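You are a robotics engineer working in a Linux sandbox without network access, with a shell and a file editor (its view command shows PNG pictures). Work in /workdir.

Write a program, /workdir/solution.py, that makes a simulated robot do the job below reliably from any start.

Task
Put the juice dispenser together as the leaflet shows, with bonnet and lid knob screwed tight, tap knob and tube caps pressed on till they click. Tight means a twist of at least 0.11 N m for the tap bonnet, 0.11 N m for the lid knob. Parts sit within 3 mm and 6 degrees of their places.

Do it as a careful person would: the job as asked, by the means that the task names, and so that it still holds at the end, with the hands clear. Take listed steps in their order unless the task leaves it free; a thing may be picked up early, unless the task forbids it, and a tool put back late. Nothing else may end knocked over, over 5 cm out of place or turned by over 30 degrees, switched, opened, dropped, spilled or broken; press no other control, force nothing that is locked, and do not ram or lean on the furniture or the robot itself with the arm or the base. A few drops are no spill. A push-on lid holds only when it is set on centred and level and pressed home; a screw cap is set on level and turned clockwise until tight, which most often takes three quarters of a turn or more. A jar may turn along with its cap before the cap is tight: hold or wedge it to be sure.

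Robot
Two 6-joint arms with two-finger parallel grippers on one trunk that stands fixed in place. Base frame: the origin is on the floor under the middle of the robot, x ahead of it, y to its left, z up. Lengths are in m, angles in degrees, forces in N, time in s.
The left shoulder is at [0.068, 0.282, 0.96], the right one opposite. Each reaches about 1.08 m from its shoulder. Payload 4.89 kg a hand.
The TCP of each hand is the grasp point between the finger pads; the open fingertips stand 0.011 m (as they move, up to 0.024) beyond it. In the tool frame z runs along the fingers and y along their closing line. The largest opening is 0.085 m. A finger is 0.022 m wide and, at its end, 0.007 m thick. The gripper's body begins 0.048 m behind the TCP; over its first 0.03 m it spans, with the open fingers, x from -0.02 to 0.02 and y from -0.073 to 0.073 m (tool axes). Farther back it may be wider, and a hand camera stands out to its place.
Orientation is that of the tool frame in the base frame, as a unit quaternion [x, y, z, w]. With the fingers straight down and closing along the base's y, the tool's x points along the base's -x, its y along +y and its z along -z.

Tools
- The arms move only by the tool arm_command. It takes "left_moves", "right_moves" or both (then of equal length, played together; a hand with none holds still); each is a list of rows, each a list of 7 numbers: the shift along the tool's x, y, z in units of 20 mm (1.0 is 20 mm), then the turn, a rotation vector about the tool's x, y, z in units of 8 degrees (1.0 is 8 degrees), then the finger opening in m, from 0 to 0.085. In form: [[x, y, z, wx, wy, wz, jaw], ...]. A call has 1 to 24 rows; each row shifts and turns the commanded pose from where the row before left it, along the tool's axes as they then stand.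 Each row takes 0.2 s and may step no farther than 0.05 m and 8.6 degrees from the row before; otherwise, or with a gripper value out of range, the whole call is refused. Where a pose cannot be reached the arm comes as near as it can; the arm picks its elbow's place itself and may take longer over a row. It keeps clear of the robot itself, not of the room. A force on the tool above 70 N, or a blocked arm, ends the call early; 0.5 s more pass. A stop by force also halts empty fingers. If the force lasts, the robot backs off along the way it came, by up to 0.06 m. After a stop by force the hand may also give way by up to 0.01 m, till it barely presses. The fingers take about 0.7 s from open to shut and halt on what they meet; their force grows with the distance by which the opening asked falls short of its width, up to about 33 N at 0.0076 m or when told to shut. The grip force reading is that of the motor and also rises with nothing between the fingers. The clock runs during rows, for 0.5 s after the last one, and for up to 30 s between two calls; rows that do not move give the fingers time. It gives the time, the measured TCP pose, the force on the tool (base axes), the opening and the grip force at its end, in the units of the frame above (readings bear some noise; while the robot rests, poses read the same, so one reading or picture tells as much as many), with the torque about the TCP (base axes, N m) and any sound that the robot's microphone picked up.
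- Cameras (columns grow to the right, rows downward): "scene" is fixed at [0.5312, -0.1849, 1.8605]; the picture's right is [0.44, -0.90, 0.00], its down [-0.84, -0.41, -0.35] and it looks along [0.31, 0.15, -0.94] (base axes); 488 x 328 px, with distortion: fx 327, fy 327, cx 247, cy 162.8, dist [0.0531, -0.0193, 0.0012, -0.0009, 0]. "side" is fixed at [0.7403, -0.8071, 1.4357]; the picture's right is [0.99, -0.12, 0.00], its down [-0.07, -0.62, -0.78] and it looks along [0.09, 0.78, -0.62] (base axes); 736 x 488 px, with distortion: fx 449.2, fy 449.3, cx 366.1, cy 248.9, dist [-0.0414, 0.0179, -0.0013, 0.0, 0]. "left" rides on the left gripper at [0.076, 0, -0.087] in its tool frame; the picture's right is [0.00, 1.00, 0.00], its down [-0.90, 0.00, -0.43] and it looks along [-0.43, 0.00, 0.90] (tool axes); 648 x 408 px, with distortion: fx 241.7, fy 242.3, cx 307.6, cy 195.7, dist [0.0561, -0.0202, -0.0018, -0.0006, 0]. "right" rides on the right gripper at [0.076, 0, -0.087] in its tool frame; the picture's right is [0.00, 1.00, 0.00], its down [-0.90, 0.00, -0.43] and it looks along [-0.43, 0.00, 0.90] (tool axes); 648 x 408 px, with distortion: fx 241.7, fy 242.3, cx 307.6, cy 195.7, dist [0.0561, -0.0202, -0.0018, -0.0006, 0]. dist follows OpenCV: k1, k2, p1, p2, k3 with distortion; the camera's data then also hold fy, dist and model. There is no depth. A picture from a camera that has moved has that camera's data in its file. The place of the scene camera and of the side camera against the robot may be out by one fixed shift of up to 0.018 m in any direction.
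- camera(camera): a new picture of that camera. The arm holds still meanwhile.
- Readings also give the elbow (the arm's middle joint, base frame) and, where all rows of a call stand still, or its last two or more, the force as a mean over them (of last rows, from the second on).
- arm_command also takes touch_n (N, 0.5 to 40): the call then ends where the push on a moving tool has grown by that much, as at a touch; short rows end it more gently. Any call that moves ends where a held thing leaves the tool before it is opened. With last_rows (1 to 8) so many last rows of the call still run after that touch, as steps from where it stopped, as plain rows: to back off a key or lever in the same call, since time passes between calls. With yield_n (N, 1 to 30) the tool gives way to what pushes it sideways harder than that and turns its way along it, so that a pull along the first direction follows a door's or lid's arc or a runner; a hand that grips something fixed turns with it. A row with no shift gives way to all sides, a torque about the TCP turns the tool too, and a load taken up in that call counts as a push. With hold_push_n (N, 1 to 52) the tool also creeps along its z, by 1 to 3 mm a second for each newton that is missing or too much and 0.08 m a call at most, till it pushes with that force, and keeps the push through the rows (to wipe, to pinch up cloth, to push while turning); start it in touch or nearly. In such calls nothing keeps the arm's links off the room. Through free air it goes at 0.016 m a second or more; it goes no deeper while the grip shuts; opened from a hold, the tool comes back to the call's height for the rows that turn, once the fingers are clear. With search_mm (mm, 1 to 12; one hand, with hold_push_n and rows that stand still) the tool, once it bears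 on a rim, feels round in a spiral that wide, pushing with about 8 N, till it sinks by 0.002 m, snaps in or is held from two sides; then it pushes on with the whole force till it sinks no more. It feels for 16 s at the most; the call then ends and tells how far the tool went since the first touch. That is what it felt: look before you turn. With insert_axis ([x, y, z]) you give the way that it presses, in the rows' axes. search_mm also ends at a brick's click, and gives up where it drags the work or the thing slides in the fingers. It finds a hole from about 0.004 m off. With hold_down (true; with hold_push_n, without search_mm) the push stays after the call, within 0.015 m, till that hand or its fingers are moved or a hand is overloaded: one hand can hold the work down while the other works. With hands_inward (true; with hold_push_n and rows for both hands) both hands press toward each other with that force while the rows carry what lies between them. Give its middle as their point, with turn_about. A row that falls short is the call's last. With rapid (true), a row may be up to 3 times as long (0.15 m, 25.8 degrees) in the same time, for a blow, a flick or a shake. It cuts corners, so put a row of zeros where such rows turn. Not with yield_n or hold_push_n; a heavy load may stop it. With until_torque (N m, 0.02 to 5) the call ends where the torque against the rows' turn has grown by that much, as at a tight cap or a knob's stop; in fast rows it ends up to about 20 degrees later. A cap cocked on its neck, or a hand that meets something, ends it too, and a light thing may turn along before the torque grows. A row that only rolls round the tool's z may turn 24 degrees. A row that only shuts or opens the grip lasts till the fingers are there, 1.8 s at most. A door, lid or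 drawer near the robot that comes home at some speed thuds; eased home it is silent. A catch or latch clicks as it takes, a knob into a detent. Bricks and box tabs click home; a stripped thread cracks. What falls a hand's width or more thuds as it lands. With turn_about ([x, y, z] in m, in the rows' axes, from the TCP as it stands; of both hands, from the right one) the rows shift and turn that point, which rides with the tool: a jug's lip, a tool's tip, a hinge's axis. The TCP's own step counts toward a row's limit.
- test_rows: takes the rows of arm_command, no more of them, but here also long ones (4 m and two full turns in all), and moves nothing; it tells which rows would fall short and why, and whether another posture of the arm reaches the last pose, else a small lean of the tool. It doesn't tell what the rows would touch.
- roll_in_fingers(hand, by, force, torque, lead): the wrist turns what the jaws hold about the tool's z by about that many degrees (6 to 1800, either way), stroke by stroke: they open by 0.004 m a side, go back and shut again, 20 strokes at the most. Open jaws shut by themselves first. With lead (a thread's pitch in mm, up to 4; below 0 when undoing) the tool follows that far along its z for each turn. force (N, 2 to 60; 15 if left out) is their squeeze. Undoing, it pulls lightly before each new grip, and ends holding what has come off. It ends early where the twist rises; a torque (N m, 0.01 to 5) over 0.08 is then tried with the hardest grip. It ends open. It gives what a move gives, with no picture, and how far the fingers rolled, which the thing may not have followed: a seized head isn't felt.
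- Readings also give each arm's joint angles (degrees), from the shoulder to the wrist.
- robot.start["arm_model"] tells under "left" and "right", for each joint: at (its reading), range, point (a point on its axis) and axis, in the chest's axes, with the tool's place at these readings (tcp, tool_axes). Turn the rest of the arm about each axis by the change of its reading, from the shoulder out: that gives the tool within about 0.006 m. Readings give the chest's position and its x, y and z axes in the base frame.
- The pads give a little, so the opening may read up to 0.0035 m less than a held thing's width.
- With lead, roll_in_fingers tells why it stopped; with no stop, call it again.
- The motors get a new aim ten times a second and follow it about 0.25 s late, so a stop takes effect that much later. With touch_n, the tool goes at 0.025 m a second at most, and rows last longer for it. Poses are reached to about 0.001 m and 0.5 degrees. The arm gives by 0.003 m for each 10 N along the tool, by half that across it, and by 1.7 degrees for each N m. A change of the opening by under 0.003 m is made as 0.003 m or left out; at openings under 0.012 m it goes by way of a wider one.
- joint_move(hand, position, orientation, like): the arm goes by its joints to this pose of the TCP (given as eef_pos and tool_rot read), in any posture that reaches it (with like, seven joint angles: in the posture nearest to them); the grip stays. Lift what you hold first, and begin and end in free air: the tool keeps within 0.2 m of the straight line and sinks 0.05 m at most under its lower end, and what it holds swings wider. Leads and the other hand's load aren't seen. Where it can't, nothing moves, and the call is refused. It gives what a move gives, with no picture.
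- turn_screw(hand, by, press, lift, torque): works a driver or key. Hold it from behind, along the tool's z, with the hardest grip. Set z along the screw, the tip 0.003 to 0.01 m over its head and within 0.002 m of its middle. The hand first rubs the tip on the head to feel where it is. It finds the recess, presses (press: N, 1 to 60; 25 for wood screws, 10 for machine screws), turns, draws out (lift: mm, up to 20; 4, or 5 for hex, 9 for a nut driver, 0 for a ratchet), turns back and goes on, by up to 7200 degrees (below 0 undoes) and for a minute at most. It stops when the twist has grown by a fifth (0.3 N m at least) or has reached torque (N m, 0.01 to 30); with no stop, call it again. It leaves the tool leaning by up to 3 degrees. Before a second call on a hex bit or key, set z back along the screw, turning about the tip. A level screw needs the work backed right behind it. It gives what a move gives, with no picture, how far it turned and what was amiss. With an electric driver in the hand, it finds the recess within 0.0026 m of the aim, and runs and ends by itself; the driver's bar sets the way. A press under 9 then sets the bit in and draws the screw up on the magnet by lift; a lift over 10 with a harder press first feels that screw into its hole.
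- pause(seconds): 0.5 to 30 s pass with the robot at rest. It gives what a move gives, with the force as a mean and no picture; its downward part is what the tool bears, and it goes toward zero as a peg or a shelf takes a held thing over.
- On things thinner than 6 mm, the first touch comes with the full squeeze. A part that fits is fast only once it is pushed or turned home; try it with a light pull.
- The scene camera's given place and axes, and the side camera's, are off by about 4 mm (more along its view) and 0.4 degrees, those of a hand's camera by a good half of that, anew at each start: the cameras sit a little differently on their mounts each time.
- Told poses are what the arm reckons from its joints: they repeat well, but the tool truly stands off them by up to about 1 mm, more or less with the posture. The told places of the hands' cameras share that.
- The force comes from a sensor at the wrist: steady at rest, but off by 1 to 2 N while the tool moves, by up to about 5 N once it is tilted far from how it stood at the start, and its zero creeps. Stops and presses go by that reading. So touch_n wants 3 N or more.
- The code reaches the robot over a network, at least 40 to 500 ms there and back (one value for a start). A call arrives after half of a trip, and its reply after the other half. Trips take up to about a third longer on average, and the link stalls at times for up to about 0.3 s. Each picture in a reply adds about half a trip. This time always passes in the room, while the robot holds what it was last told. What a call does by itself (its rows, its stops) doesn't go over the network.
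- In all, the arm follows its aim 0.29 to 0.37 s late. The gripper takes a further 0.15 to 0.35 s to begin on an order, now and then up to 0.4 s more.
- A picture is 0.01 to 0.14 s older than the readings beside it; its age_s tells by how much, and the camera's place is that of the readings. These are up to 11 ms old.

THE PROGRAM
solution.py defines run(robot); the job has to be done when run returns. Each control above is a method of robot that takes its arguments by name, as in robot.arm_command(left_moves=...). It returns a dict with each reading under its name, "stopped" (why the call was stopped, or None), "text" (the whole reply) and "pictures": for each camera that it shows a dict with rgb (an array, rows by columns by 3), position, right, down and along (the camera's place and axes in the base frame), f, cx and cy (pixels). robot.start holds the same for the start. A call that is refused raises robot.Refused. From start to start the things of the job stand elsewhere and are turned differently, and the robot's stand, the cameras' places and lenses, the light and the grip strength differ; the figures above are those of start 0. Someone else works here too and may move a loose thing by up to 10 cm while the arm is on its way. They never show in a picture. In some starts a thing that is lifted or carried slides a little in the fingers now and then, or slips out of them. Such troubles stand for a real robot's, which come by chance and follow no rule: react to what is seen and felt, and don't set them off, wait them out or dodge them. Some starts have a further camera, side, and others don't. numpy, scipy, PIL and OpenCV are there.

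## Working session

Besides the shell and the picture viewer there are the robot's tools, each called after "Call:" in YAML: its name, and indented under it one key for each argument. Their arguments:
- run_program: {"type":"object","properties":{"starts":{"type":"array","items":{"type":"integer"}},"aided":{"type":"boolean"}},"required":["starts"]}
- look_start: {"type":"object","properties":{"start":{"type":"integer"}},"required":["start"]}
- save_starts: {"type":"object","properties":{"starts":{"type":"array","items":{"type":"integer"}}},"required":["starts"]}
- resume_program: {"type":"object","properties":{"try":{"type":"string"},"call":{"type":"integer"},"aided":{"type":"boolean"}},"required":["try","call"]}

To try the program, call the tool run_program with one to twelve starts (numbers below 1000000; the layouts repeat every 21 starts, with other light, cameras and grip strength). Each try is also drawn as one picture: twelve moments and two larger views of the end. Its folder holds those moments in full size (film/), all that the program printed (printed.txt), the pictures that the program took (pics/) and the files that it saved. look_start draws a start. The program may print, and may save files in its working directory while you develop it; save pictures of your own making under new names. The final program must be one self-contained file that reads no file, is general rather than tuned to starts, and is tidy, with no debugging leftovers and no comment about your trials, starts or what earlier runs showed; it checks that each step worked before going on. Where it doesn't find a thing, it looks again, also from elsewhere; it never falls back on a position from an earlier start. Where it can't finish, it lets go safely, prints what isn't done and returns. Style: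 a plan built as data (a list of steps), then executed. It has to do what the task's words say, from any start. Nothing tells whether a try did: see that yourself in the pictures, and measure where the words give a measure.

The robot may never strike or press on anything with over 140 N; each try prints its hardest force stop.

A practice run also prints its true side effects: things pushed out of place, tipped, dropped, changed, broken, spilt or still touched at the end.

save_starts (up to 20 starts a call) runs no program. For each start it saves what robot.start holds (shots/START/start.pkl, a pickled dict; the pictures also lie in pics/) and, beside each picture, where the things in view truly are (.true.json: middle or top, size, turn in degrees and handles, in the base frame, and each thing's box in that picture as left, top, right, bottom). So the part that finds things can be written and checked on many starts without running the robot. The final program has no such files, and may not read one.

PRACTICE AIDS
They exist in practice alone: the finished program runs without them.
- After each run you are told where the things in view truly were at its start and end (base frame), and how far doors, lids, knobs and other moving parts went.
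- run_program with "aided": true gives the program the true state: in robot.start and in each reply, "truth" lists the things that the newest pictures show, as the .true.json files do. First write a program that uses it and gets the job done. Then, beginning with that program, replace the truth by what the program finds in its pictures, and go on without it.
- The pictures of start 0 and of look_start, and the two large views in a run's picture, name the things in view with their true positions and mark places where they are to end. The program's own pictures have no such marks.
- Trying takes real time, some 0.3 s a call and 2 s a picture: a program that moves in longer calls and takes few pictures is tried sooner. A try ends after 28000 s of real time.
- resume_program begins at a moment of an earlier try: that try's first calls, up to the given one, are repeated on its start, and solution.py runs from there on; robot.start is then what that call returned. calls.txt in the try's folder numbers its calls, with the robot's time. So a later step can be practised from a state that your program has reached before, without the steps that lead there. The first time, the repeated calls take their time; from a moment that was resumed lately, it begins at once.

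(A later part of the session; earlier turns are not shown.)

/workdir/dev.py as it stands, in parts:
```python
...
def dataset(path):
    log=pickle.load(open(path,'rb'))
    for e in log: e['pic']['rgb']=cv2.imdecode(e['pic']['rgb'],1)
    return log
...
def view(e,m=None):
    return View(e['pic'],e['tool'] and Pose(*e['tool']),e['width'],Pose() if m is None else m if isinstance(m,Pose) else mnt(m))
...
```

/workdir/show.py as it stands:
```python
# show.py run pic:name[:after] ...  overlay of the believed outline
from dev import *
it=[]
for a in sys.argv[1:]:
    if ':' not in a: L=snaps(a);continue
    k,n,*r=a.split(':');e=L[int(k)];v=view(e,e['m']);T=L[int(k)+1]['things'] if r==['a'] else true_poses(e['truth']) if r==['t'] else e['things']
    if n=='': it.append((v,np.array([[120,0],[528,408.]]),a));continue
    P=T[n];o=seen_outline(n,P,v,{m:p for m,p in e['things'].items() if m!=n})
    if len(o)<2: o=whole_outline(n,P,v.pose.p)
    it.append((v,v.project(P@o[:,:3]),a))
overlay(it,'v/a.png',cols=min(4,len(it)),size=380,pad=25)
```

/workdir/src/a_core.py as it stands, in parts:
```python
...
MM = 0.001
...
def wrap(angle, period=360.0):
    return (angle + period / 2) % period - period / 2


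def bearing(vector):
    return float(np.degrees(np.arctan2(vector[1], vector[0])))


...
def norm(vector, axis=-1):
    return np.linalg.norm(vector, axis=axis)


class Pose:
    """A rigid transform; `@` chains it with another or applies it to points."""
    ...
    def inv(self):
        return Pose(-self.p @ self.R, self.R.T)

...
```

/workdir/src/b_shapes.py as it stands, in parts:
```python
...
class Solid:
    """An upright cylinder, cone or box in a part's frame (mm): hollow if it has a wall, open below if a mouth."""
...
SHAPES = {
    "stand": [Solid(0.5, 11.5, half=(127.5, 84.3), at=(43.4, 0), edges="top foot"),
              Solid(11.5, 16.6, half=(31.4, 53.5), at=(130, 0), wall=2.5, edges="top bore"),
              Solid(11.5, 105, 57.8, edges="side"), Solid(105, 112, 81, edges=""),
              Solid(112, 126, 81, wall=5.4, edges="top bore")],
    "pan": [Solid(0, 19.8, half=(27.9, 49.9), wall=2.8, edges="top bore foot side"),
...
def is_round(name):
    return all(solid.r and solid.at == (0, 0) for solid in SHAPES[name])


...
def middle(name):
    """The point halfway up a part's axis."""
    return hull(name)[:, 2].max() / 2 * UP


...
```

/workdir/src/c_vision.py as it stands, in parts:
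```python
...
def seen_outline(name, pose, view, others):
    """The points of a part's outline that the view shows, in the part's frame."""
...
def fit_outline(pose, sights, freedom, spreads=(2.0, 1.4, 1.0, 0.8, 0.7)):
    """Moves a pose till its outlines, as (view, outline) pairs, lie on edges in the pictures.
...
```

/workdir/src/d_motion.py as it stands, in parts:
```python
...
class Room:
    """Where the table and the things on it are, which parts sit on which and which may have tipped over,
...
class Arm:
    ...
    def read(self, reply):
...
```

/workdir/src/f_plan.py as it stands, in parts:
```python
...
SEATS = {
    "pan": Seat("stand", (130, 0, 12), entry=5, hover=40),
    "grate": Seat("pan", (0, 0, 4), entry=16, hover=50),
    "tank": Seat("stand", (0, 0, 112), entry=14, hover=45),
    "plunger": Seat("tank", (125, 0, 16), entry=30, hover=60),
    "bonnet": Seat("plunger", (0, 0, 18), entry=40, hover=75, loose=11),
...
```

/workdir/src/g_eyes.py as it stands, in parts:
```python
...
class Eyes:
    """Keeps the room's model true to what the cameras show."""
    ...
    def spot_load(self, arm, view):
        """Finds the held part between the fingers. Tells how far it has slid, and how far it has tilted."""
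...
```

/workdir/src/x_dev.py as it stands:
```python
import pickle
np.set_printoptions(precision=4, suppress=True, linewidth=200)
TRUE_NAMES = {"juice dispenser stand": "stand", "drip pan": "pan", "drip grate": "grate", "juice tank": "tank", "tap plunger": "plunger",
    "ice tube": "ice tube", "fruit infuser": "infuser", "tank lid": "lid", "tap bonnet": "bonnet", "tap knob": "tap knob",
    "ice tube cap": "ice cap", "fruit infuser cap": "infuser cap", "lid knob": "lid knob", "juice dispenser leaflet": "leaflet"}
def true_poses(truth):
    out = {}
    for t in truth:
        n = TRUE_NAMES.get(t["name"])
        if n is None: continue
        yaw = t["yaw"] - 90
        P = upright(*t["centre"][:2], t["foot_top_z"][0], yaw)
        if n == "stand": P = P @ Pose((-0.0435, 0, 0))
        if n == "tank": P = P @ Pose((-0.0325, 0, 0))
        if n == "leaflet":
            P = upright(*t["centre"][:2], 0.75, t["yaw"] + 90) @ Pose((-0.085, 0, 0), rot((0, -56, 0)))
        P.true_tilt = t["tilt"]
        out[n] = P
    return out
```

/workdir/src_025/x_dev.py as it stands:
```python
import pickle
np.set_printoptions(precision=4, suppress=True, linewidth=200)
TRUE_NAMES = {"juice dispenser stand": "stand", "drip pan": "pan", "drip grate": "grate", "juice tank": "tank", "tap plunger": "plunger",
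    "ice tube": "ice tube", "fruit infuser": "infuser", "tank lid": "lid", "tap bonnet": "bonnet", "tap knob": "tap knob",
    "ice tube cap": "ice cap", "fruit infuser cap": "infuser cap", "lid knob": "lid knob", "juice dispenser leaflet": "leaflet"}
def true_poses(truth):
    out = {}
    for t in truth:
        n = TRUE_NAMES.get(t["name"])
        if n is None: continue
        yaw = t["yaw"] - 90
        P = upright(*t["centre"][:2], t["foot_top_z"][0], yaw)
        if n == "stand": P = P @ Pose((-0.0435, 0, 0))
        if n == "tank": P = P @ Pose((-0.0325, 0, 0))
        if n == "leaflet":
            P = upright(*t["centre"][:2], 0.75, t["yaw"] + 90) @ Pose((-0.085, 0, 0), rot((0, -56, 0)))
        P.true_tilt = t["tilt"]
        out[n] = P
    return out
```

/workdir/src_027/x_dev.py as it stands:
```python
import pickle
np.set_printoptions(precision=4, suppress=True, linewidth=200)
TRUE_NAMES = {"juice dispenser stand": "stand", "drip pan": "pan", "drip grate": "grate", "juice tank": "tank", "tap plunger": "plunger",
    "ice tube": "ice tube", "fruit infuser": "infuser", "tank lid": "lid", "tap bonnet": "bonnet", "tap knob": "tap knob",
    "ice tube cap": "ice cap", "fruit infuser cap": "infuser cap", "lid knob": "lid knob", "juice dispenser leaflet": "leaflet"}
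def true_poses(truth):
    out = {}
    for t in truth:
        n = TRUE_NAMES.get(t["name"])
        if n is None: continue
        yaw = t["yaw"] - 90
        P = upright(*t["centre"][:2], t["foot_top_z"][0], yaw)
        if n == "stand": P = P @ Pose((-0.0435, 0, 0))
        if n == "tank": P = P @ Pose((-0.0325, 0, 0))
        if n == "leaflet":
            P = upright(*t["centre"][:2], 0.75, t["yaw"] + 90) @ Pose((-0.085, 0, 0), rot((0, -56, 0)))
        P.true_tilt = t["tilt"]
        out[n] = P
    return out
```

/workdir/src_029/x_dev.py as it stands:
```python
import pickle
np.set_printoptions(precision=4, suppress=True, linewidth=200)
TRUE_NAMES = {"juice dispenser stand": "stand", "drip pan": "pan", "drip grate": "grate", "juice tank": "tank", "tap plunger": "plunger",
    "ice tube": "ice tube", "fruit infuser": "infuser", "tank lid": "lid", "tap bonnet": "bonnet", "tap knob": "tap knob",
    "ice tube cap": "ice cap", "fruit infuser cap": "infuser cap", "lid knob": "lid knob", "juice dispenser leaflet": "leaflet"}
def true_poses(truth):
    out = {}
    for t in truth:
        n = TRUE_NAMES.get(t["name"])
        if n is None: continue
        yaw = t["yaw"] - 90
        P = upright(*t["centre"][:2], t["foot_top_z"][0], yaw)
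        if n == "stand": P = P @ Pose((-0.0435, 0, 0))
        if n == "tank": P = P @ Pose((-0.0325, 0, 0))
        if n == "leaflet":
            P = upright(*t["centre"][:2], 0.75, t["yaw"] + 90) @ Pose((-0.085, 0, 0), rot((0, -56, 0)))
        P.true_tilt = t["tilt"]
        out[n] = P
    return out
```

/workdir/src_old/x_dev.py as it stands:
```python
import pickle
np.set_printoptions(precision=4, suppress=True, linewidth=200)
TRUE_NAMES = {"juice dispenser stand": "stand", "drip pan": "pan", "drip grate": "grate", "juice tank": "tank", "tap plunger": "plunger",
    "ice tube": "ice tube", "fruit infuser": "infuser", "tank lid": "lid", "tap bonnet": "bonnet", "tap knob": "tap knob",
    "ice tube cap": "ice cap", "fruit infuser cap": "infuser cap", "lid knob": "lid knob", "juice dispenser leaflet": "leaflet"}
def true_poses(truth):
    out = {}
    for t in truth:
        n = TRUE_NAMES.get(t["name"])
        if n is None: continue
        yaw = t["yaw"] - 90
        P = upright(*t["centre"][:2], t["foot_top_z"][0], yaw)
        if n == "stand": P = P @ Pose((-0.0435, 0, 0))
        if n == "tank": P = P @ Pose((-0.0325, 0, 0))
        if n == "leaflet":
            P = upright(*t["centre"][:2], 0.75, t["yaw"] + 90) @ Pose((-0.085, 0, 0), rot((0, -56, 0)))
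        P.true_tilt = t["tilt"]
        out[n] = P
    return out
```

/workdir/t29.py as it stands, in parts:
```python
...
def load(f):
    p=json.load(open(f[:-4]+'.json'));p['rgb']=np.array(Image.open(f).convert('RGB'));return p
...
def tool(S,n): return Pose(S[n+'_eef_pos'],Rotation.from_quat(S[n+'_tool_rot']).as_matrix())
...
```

View /workdir/v/a.png

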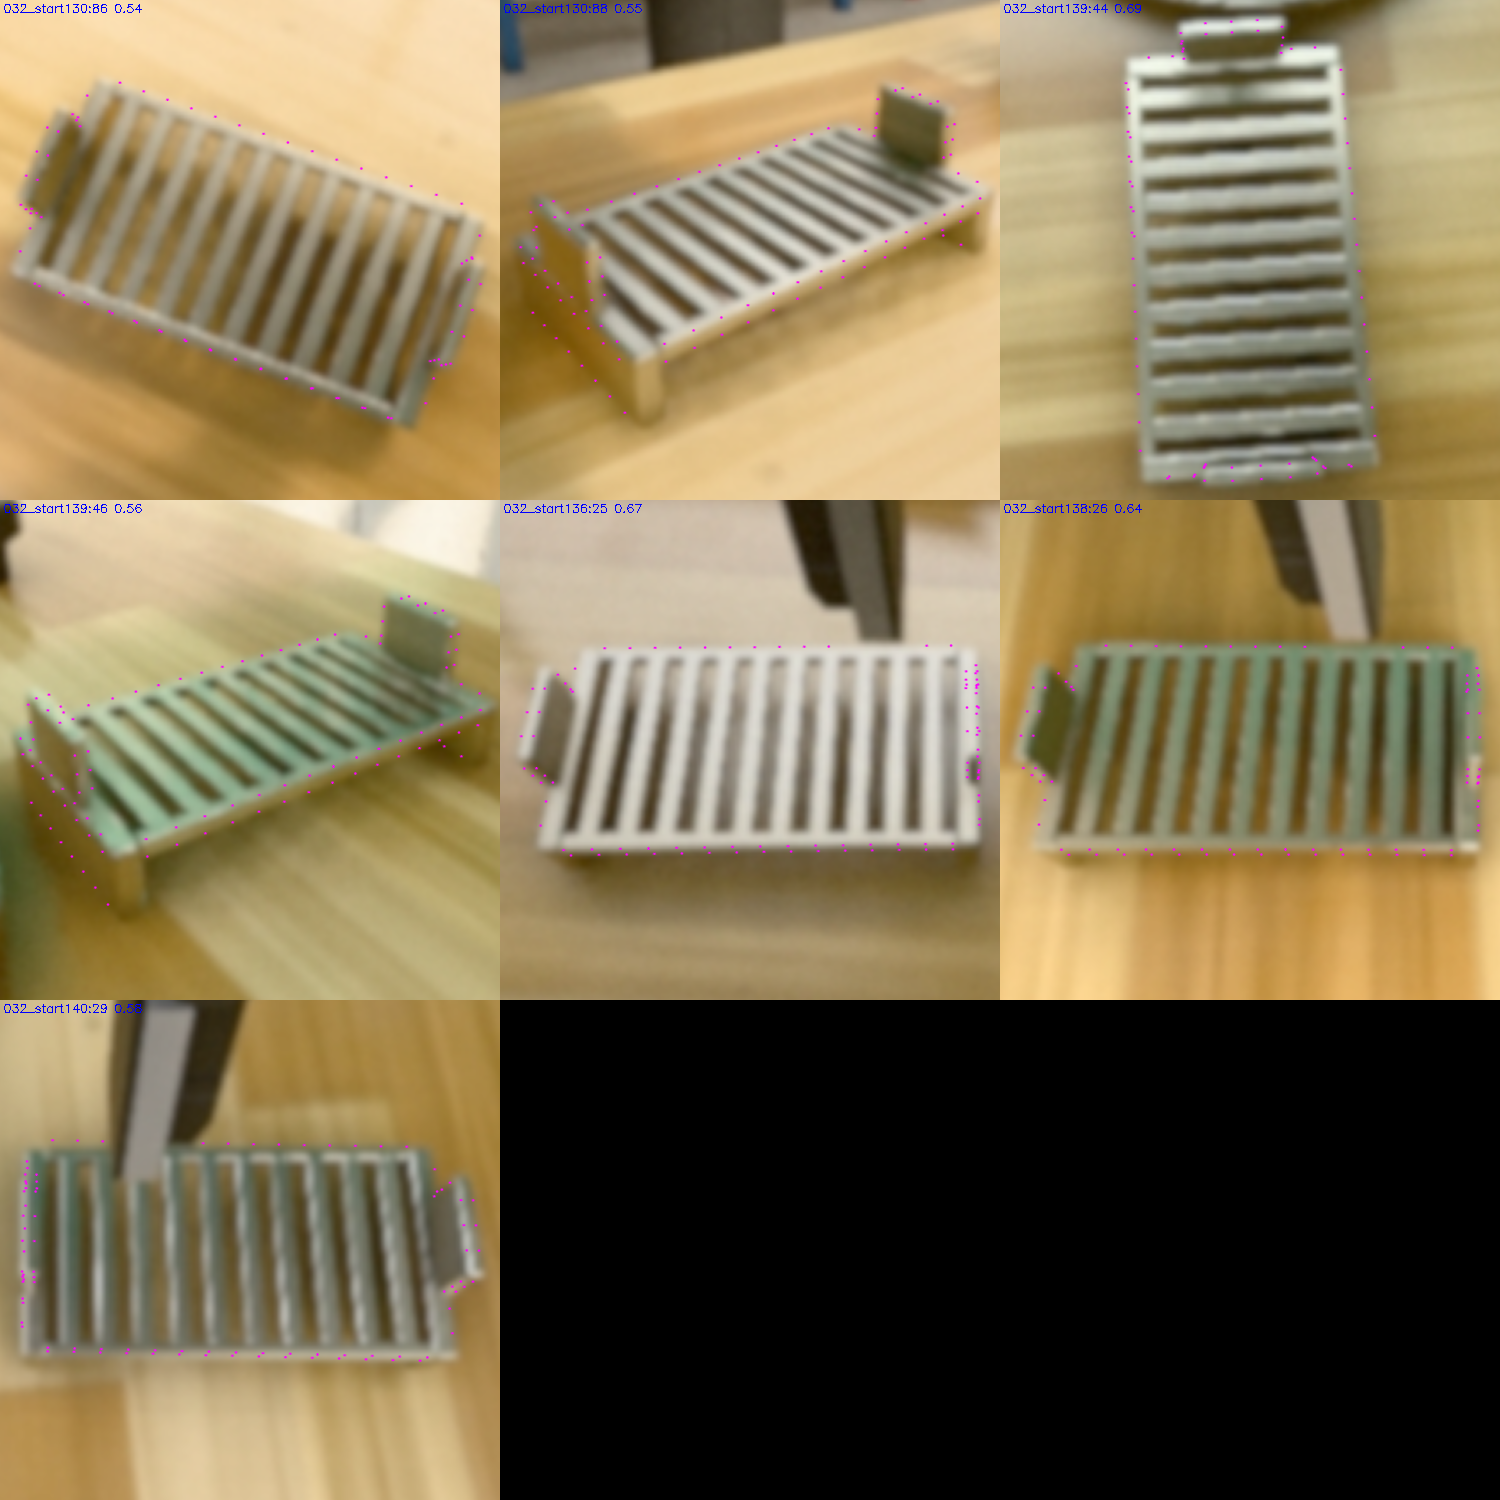

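```bash
cd /workdir && cat > t30.py <<'E'
from dev import *
import multiprocessing as mp
G=dataset('v/grates.pkl');O=[]
for e in G:
    if 'check_seat' in e['by']: continue
    t=[t for t in e['truth'] if t['name']=='drip grate'][0]
    if t['tilt']>1: continue
    v=view(e,Pose(*e['mount']));P=true_poses(e['truth'])['grate'];o=seen_outline('grate',P,v,{})
    if len(o)>=30: O+=[(v,P)]*(3 if 'close_views' in e['by'] else 1)
def shape(p):
    return [Solid(p['z0'], p['z1'], half=(p['hx'], p['hy']), edges="top foot"),
              *(Solid(p['z1'], p['z2'], half=(p['tx'], p['ty']), at=(0, s*p['ta']), edges="top side") for s in (1,-1)),
              *(Solid(0, p['z0'], half=(p['hx']-.01, p['ly']), at=(0, s*(p['hy']-p['ly'])), edges="foot") for s in (1,-1))]
def ev(p):
    SHAPES['grate']=shape(p);S=[]
    for v,P in O: S.append(fit_outline(P,[(v,seen_outline('grate',P,v,{}))],(4,4,0,0,0,4),(1.4,1,.7))[1])
    return np.mean(S)
if __name__=='__main__':
  cv2.setNumThreads(1)
  p=dict(hx=24.3,hy=46,z1=15.7,z0=12,z2=30.8,tx=10.8,ty=1.2,ta=44.7,ly=1.2)
  with mp.Pool(2) as pool:
    for it in range(2):
      for k in p:
        c=[p[k]+d for d in (-.8,-.4,0,.4,.8)];s=pool.map(ev,[{**p,k:x} for x in c]);p[k]=round(c[np.argmax(s)],2);print(k,p[k],np.round(s,3),flush=True)
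E
OMP_NUM_THREADS=1 timeout 570 python3 t30.py
```

```text
hx 23.9 [0.634 0.66  0.653 0.616 0.571]
hy 46 [0.646 0.656 0.66  0.653 0.636]
z1 14.9 [0.666 0.666 0.66  0.652 0.639]
z0 12.8 [0.643 0.655 0.666 0.673 0.677]
z2 30.0 [0.68  0.679 0.677 0.672 0.668]
tx 10.8 [0.67  0.679 0.68  0.673 0.657]
ty 1.2 [0.642 0.672 0.68  0.667 0.646]
ta 44.7 [0.649 0.669 0.68  0.675 0.651]
ly 2.0 [0.676 0.681 0.68  0.681 0.681]
hx 24.3 [0.66  0.659 0.681 0.686 0.658]
hy 46 [0.662 0.675 0.686 0.683 0.664]
z1 14.9 [0.669 0.68  0.686 0.685 0.681]
z0 13.6 [0.673 0.679 0.686 0.687 0.692]
z2 30.0 [0.688 0.69  0.692 0.691 0.689]
tx 10.4 [0.686 0.693 0.692 0.684 0.674]
ty 1.2 [0.652 0.682 0.693 0.685 0.664]
ta 44.7 [0.656 0.677 0.693 0.692 0.672]
ly 2.4 [0.674 0.681 0.693 0.702 0.691]
```

```bash
cd /workdir && cat > t31.py <<'E'
# replay of in-hand checks: t31.py [names]
from dev import *
import multiprocessing as mp, types
D=pickle.load(open('v/loads.pkl','rb'))
if os.environ.get('MOD'): exec(open(os.environ['MOD']).read())
SUP=[0];_r=refit
def refit(*a): r=_r(*a);SUP[0]=r[1];return r
def one(k):
    e=dict(D[k]);e['pic']={**e['pic'],'rgb':cv2.imdecode(e['pic']['rgb'],1)};n=e['load'];v=view(e,Pose(*e['mount']))
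    room=Room(None);arm=types.SimpleNamespace(load=n,pose=v.tool,width=e['width'],in_hand=v.tool.inv()@Pose(*e['things'][n]));t0=time.time()
    t=[t for t in e['truth'] if TRUE_NAMES.get(t['name'])==n][0];T=true_poses([t])[n]
    def err(P): return (P@({"tank":.0325}.get(n,0),0,{"lid knob":.0145}.get(n,middle(n)[2]))-t['centre'])/MM
    before=err(Pose(*e['things'][n]))
    try: s,tl=Eyes(None,room,0,0).spot_load(arm,v)
    except Trouble: return n,e['id'],SUP[0],None,before,t['tilt']
    P=room.things[n];return n,e['id'],SUP[0],(s/MM,tl,err(P),P.tilt-t['tilt'],0 if is_round(n) or t['tilt']>20 else wrap(P.yaw-T.yaw,180),time.time()-t0),before,t['tilt']
if __name__=='__main__':
  cv2.setNumThreads(1)
  with mp.Pool(2) as p: R=p.map(one,[k for k,e in enumerate(D) if len(sys.argv)<2 or e['load'] in sys.argv[1:]],4)
  for n in SEATS:
    Q=[r for r in R if r[0]==n];G=[r for r in Q if r[3]]
    if not Q: continue
    print('%-11s n %d sup %.2f low %s rms %s tilt %.2f yaw %.2f %.2fs'%(n,len(Q),np.mean([r[2] for r in Q]),np.sort([r[2] for r in Q])[:4].round(2),np.sqrt(np.mean([r[3][2]**2 for r in G],0)).round(2),*np.sqrt(np.mean([np.square(r[3][3:5]) for r in G],0)),np.mean([r[3][5] for r in G])))
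    for r in Q:
        if not r[3]: print('     ',r[1],'REJECT %.2f before'%r[2],r[4].round(1),'true tilt',r[5])
        elif norm(r[3][2])>3.2 or abs(r[3][3])>3.5 or abs(r[3][4])>2: print('     ',r[1],'%.2f slide %.1f turn %.1f err %s dtilt %.1f dyaw %.1f'%(r[2],*r[3][:2],r[3][2].round(1),*r[3][3:5]),'before',r[4].round(1),'true tilt',r[5])
E
OMP_NUM_THREADS=1 timeout 570 python3 t31.py
```

```text
pan         n 128 sup 0.00 low [0 0 0 0] rms [0.55 0.57 0.63] tilt 22.46 yaw 4.61 0.09s
      027_start102:38 0.00 slide 0.0 turn 0.3 err [-0.4  0.  -0.2] dtilt 179.8 dyaw -36.6 before [-0.2  0.2 -0.1] true tilt 0
      027_start98:91 0.00 slide -0.9 turn 0.8 err [0.5 0.3 0.7] dtilt 179.5 dyaw -36.9 before [ 0.8  0.6 -0.1] true tilt 0
grate       n 86 sup 0.00 low [0 0 0 0] rms [0.64 0.64 0.6 ] tilt 1.16 yaw 0.42 0.10s
      032_start130:57 0.00 slide -0.2 turn 6.1 err [-0.6  0.3 -0.5] dtilt 6.1 dyaw -0.8 before [ 1.4  0.4 -0.2] true tilt 0
      032_start130:72 0.00 slide -0.2 turn 6.6 err [-1.7 -0.2 -0.2] dtilt 6.6 dyaw -0.3 before [ 0.2 -0.2  0. ] true tilt 0
tank        n 98 sup 0.00 low [0 0 0 0] rms [1.26 1.56 1.82] tilt 0.63 yaw 1.15 0.21s
      027_start100:28 0.00 slide -0.1 turn 0.2 err [ 4.9  6.3 -1.4] dtilt -0.8 dyaw 3.8 before [ 5.   6.6 -1.4] true tilt 1
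      027_start99:31 0.00 slide 0.2 turn 0.3 err [ 3.8 -0.2 -0.6] dtilt -0.5 dyaw 1.7 before [ 3.8  0.1 -0.7] true tilt 1
      029_start113:66 0.00 slide -0.1 turn 0.5 err [-1.   0.8  1.8] dtilt -0.3 dyaw -2.2 before [-0.8  1.4  2. ] true tilt 1
      030_start120:51 0.00 slide 0.0 turn 0.3 err [ 3.9 -0.9 -0.3] dtilt 0.3 dyaw 2.2 before [ 4.2 -0.7 -0.6] true tilt 0
      030_start120:53 0.00 slide 0.1 turn 0.2 err [ 2.3 -1.8  0. ] dtilt -0.2 dyaw 2.0 before [ 2.6 -1.7 -0. ] true tilt 1
      030_start121:30 0.00 slide -0.8 turn 2.0 err [ 2.3  9.7 -1.9] dtilt 2.3 dyaw 5.1 before [ 3.5  9.9 -0.6] true tilt 0
      032_start120:31 0.00 slide -0.1 turn 0.5 err [ 3.4 -0.2  0.2] dtilt 0.6 dyaw 2.4 before [ 3.6  0.  -0.2] true tilt 0
      032_start120:33 0.00 slide -0.1 turn 0.2 err [ 2.8 -2.2  0.2] dtilt -0.5 dyaw 2.8 before [ 2.8 -2.  -0.2] true tilt 1
      032_start130:114 0.00 slide 2.2 turn 0.6 err [ 1.5  2.  -0.1] dtilt 0.2 dyaw 2.6 before [1.2 1.5 2.8] true tilt 1
      032_start138:34 0.00 slide 4.5 turn 0.5 err [ 0.2 -2.8 -1.4] dtilt -0.5 dyaw 2.6 before [ 0.3 -2.4  2.5] true tilt 1
      032_start142:45 0.00 slide 15.9 turn 3.2 err [  3.1  -0.5 -12.7] dtilt 2.7 dyaw -2.0 before [ 2.6 -4.3 -0.2] true tilt 1
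      032_start142:60 0.00 slide 11.8 turn 2.6 err [ 2.9 -1.2 -9.8] dtilt 2.9 dyaw -3.0 before [ 3.1 -4.2  0.2] true tilt 0
      032_start142:75 0.00 slide -0.1 turn 0.3 err [ 4.4  3.7 -0.9] dtilt 0.3 dyaw 3.6 before [ 4.5  3.8 -1. ] true tilt 0
      032_start142:79 0.00 slide 3.8 turn 2.6 err [ 2.1  3.8 -2.7] dtilt -0.6 dyaw 2.0 before [4.2 3.2 5.1] true tilt 3
      032_start142:81 0.00 slide -0.1 turn 0.1 err [ 1.5 -2.9 -4.2] dtilt -0.5 dyaw 1.8 before [ 1.5 -3.  -4.2] true tilt 3
plunger     n 113 sup 0.00 low [0 0 0 0] rms [0.56 0.64 0.64] tilt 0.44 yaw 0.00 0.03s
      029_start114:108 0.00 slide 3.3 turn 0.1 err [ 0.2 -1.1 -3.7] dtilt 0.0 dyaw 0.0 before [ 0.1 -1.  -0.4] true tilt 90
      032_start139:59 REJECT 0.00 before [-0.2 -0.1 -0. ] true tilt 0
      032_start139:74 REJECT 0.00 before [-0.6  0.2  0.3] true tilt 0
bonnet      n 99 sup 0.00 low [0 0 0 0] rms [0.48 0.49 0.46] tilt 0.39 yaw 0.00 0.03s
tap knob    n 105 sup 0.00 low [0 0 0 0] rms [0.55 0.58 0.43] tilt 1.80 yaw 0.00 0.08s
      027_start102:73 0.00 slide 0.1 turn 0.9 err [-0.4 -0.3 -1.1] dtilt -7.2 dyaw 0.0 before [-0.4 -0.4 -1.1] true tilt 8
      027_start102:74 0.00 slide 0.0 turn 1.2 err [-0.2 -0.1 -1.3] dtilt -5.8 dyaw 0.0 before [-0.3 -0.2 -1.3] true tilt 7
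      029_start109:175 0.00 slide -2.0 turn 9.2 err [-1.2  0.1  0.5] dtilt 8.2 dyaw 0.0 before [-2.1  0.3 -1.6] true tilt 1
      030_start119:48 0.00 slide -0.9 turn 9.2 err [-0.1 -1.2  0.8] dtilt 6.7 dyaw 0.0 before [ 0.3 -0.1 -0.6] true tilt 77
ice tube    n 116 sup 0.00 low [0 0 0 0] rms [0.67 0.66 0.39] tilt 0.40 yaw 0.00 0.04s
infuser     n 108 sup 0.00 low [0 0 0 0] rms [0.69 0.62 0.43] tilt 0.45 yaw 0.00 0.04s
      032_start134:85 0.00 slide 20.2 turn 4.0 err [ 3.8 -0.3 -1.9] dtilt 3.0 dyaw 0.0 before [ 1.  -1.  18.2] true tilt 1
ice cap     n 97 sup 0.00 low [0 0 0 0] rms [0.52 0.64 0.51] tilt 0.59 yaw 0.00 0.03s
      032_start135:96 0.00 slide -0.1 turn 3.9 err [-0.2 -1.1  0.2] dtilt 3.9 dyaw 0.0 before [ 0.4 -1.1  0.1] true tilt 0
infuser cap n 118 sup 0.00 low [0 0 0 0] rms [0.58 0.67 0.57] tilt 1.77 yaw 0.00 0.03s
      027_start101:120 0.00 slide 2.2 turn 8.0 err [ 0.4  0.  -1.1] dtilt 4.4 dyaw 0.0 before [ 0.3 -0.8  1.1] true tilt 1
      027_start106:174 0.00 slide -1.5 turn 4.0 err [-0.5  1.2  1.4] dtilt 4.1 dyaw 0.0 before [-0.2  1.2 -0.1] true tilt 0
      027_start96:117 0.00 slide -0.7 turn 4.0 err [-0.3 -0.3  0.8] dtilt 4.0 dyaw 0.0 before [ 0.2 -0.1  0.1] true tilt 0
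      028_start108:109 0.00 slide -1.4 turn 12.0 err [ 0.  -1.5 -2.3] dtilt 10.5 dyaw 0.0 before [-0.3 -0.3 -3.8] true tilt 1
      032_start134:112 0.00 slide -0.8 turn 4.0 err [-0.  -1.7  0.5] dtilt 4.0 dyaw 0.0 before [ 0.3 -1.4 -0.4] true tilt 0
      032_start134:114 0.00 slide 5.8 turn 10.0 err [-0.7 -0.8 -1. ] dtilt 10.0 dyaw 0.0 before [-0.9  0.3  4.8] true tilt 0
      032_start135:103 0.00 slide 0.4 turn 4.0 err [-0.5  1.1  0.1] dtilt 3.6 dyaw 0.0 before [0.  1.1 0.5] true tilt 0
      032_start137:87 0.00 slide -0.1 turn 4.0 err [-0.3  0.  -0. ] dtilt 4.0 dyaw 0.0 before [ 0.2  0.  -0.1] true tilt 0
lid         n 98 sup 0.00 low [0 0 0 0] rms [0.63 0.63 0.53] tilt 0.33 yaw 0.00 0.04s
lid knob    n 97 sup 0.00 low [0 0 0 0] rms [0.61 0.59 0.49] tilt 0.60 yaw 0.00 0.08s
      032_start141:109 REJECT 0.00 before [ -5.6   0.1 -37.2] true tilt 6
```

```bash
cd /workdir && sed -i 's/^def one(k):/import dev;dev.refit=refit\ndef one(k):/' t31.py && python3 - <<'E'
from dev import *
D=pickle.load(open('v/loads.pkl','rb'));R={}
for e in D:
    if e['load']=='tank' and 'pick' in e['by']:
        P=Pose(*e['things']['tank']);t=[t for t in e['truth'] if t['name']=='juice tank'][0];T=true_poses([t])['tank'];tool=Pose(*e['tool'])
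        a=bearing(P.inv()@tool@(0,0,.012));R.setdefault(round(a/15)*15%360,[]).append('%.1f/%d'%(wrap(T.yaw-P.yaw),round(180-tool.tilt)))
for a in sorted(R): print(a,*R[a])
E
```

```text
30 -0.0/0 0.4/0 0.9/0
45 0.4/0
60 -0.6/0
75 -0.8/0 -1.0/0 -1.5/0 0.1/0 0.3/0
90 -0.1/0 -0.1/0 0.2/0 -0.8/0 1.0/0 0.0/0 0.9/0
105 1.3/0 0.4/1
120 -3.5/20
150 -3.8/30 -4.7/30
165 0.5/0
210 2.8/20 3.4/20
240 -1.7/10
255 -0.1/0 -0.4/0 -0.1/0 -0.2/0 -0.6/0 0.1/0
270 -0.4/0 -0.4/0 0.2/0 1.3/0 0.3/0 0.6/0 0.3/0 -0.3/0 -2.3/20 0.4/0
285 -1.6/20 1.4/0 -0.7/0 -2.3/20 -2.3/20
300 0.6/0 -0.2/0 1.3/0 1.1/1 0.3/0 1.3/0
315 -0.1/0
345 0.2/0 0.1/0
```

```bash
cd /workdir && python3 show.py 032_start134 112:"infuser cap" 114:"infuser cap" 032_start135 96:"ice cap" 103:"infuser cap" 032_start137 87:"infuser cap" 028_start108 109:"infuser cap" 027_start101 120:"infuser cap" 027_start102 73:"tap knob"; OMP_NUM_THREADS=1 python3 t31.py | grep -v "^    "; python3 - <<'E'
from dev import *
D=pickle.load(open('v/loads.pkl','rb'));R={}
for e in D:
    n=e['load'];t=[t for t in e['truth'] if TRUE_NAMES.get(t['name'])==n][0];P=Pose(*e['things'][n])
    if abs(t['tilt']-P.tilt)>2.5 and t['tilt']<30 and t['tilt']>2: print(n,e['id'],t['tilt'],round(P.tilt,1))
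E
```

```text
pan         n 128 sup 0.83 low [0.56 0.6  0.61 0.68] rms [0.55 0.57 0.63] tilt 22.46 yaw 4.61 0.10s
grate       n 86 sup 0.71 low [0.46 0.5  0.53 0.55] rms [0.64 0.64 0.6 ] tilt 1.16 yaw 0.42 0.10s
tank        n 98 sup 0.59 low [0.24 0.31 0.32 0.34] rms [1.26 1.56 1.82] tilt 0.63 yaw 1.15 0.23s
plunger     n 113 sup 0.66 low [0.3  0.34 0.44 0.44] rms [0.56 0.64 0.64] tilt 0.44 yaw 0.00 0.03s
bonnet      n 99 sup 0.80 low [0.65 0.66 0.66 0.67] rms [0.48 0.49 0.46] tilt 0.39 yaw 0.00 0.03s
tap knob    n 105 sup 0.73 low [0.49 0.53 0.55 0.58] rms [0.55 0.58 0.43] tilt 1.80 yaw 0.00 0.08s
ice tube    n 116 sup 0.83 low [0.51 0.64 0.65 0.67] rms [0.67 0.66 0.39] tilt 0.40 yaw 0.00 0.04s
infuser     n 108 sup 0.77 low [0.63 0.64 0.64 0.64] rms [0.69 0.62 0.43] tilt 0.45 yaw 0.00 0.04s
ice cap     n 97 sup 0.76 low [0.63 0.64 0.64 0.65] rms [0.52 0.64 0.51] tilt 0.59 yaw 0.00 0.03s
infuser cap n 118 sup 0.74 low [0.51 0.59 0.62 0.62] rms [0.58 0.67 0.57] tilt 1.77 yaw 0.00 0.03s
lid         n 98 sup 0.65 low [0.45 0.51 0.51 0.54] rms [0.63 0.63 0.53] tilt 0.33 yaw 0.00 0.04s
lid knob    n 97 sup 0.69 low [0.26 0.54 0.55 0.56] rms [0.61 0.59 0.49] tilt 0.60 yaw 0.00 0.08s
tap knob 027_start102:73 8 0.6
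tap knob 027_start102:74 7 0.1
lid knob 027_start98:219 5 0.1
infuser cap 028_start108:110 12 0.1
tap knob 029_start109:174 10 1.4
pan 029_start114:48 3 0.3
lid knob 030_start119:217 6 0.1
lid knob 030_start119:218 6 0.3
infuser cap 032_start133:98 3 0.4
tap knob 032_start140:98 5 1.7
lid knob 032_start141:109 6 0.4
tank 032_start142:79 3 0.2
```

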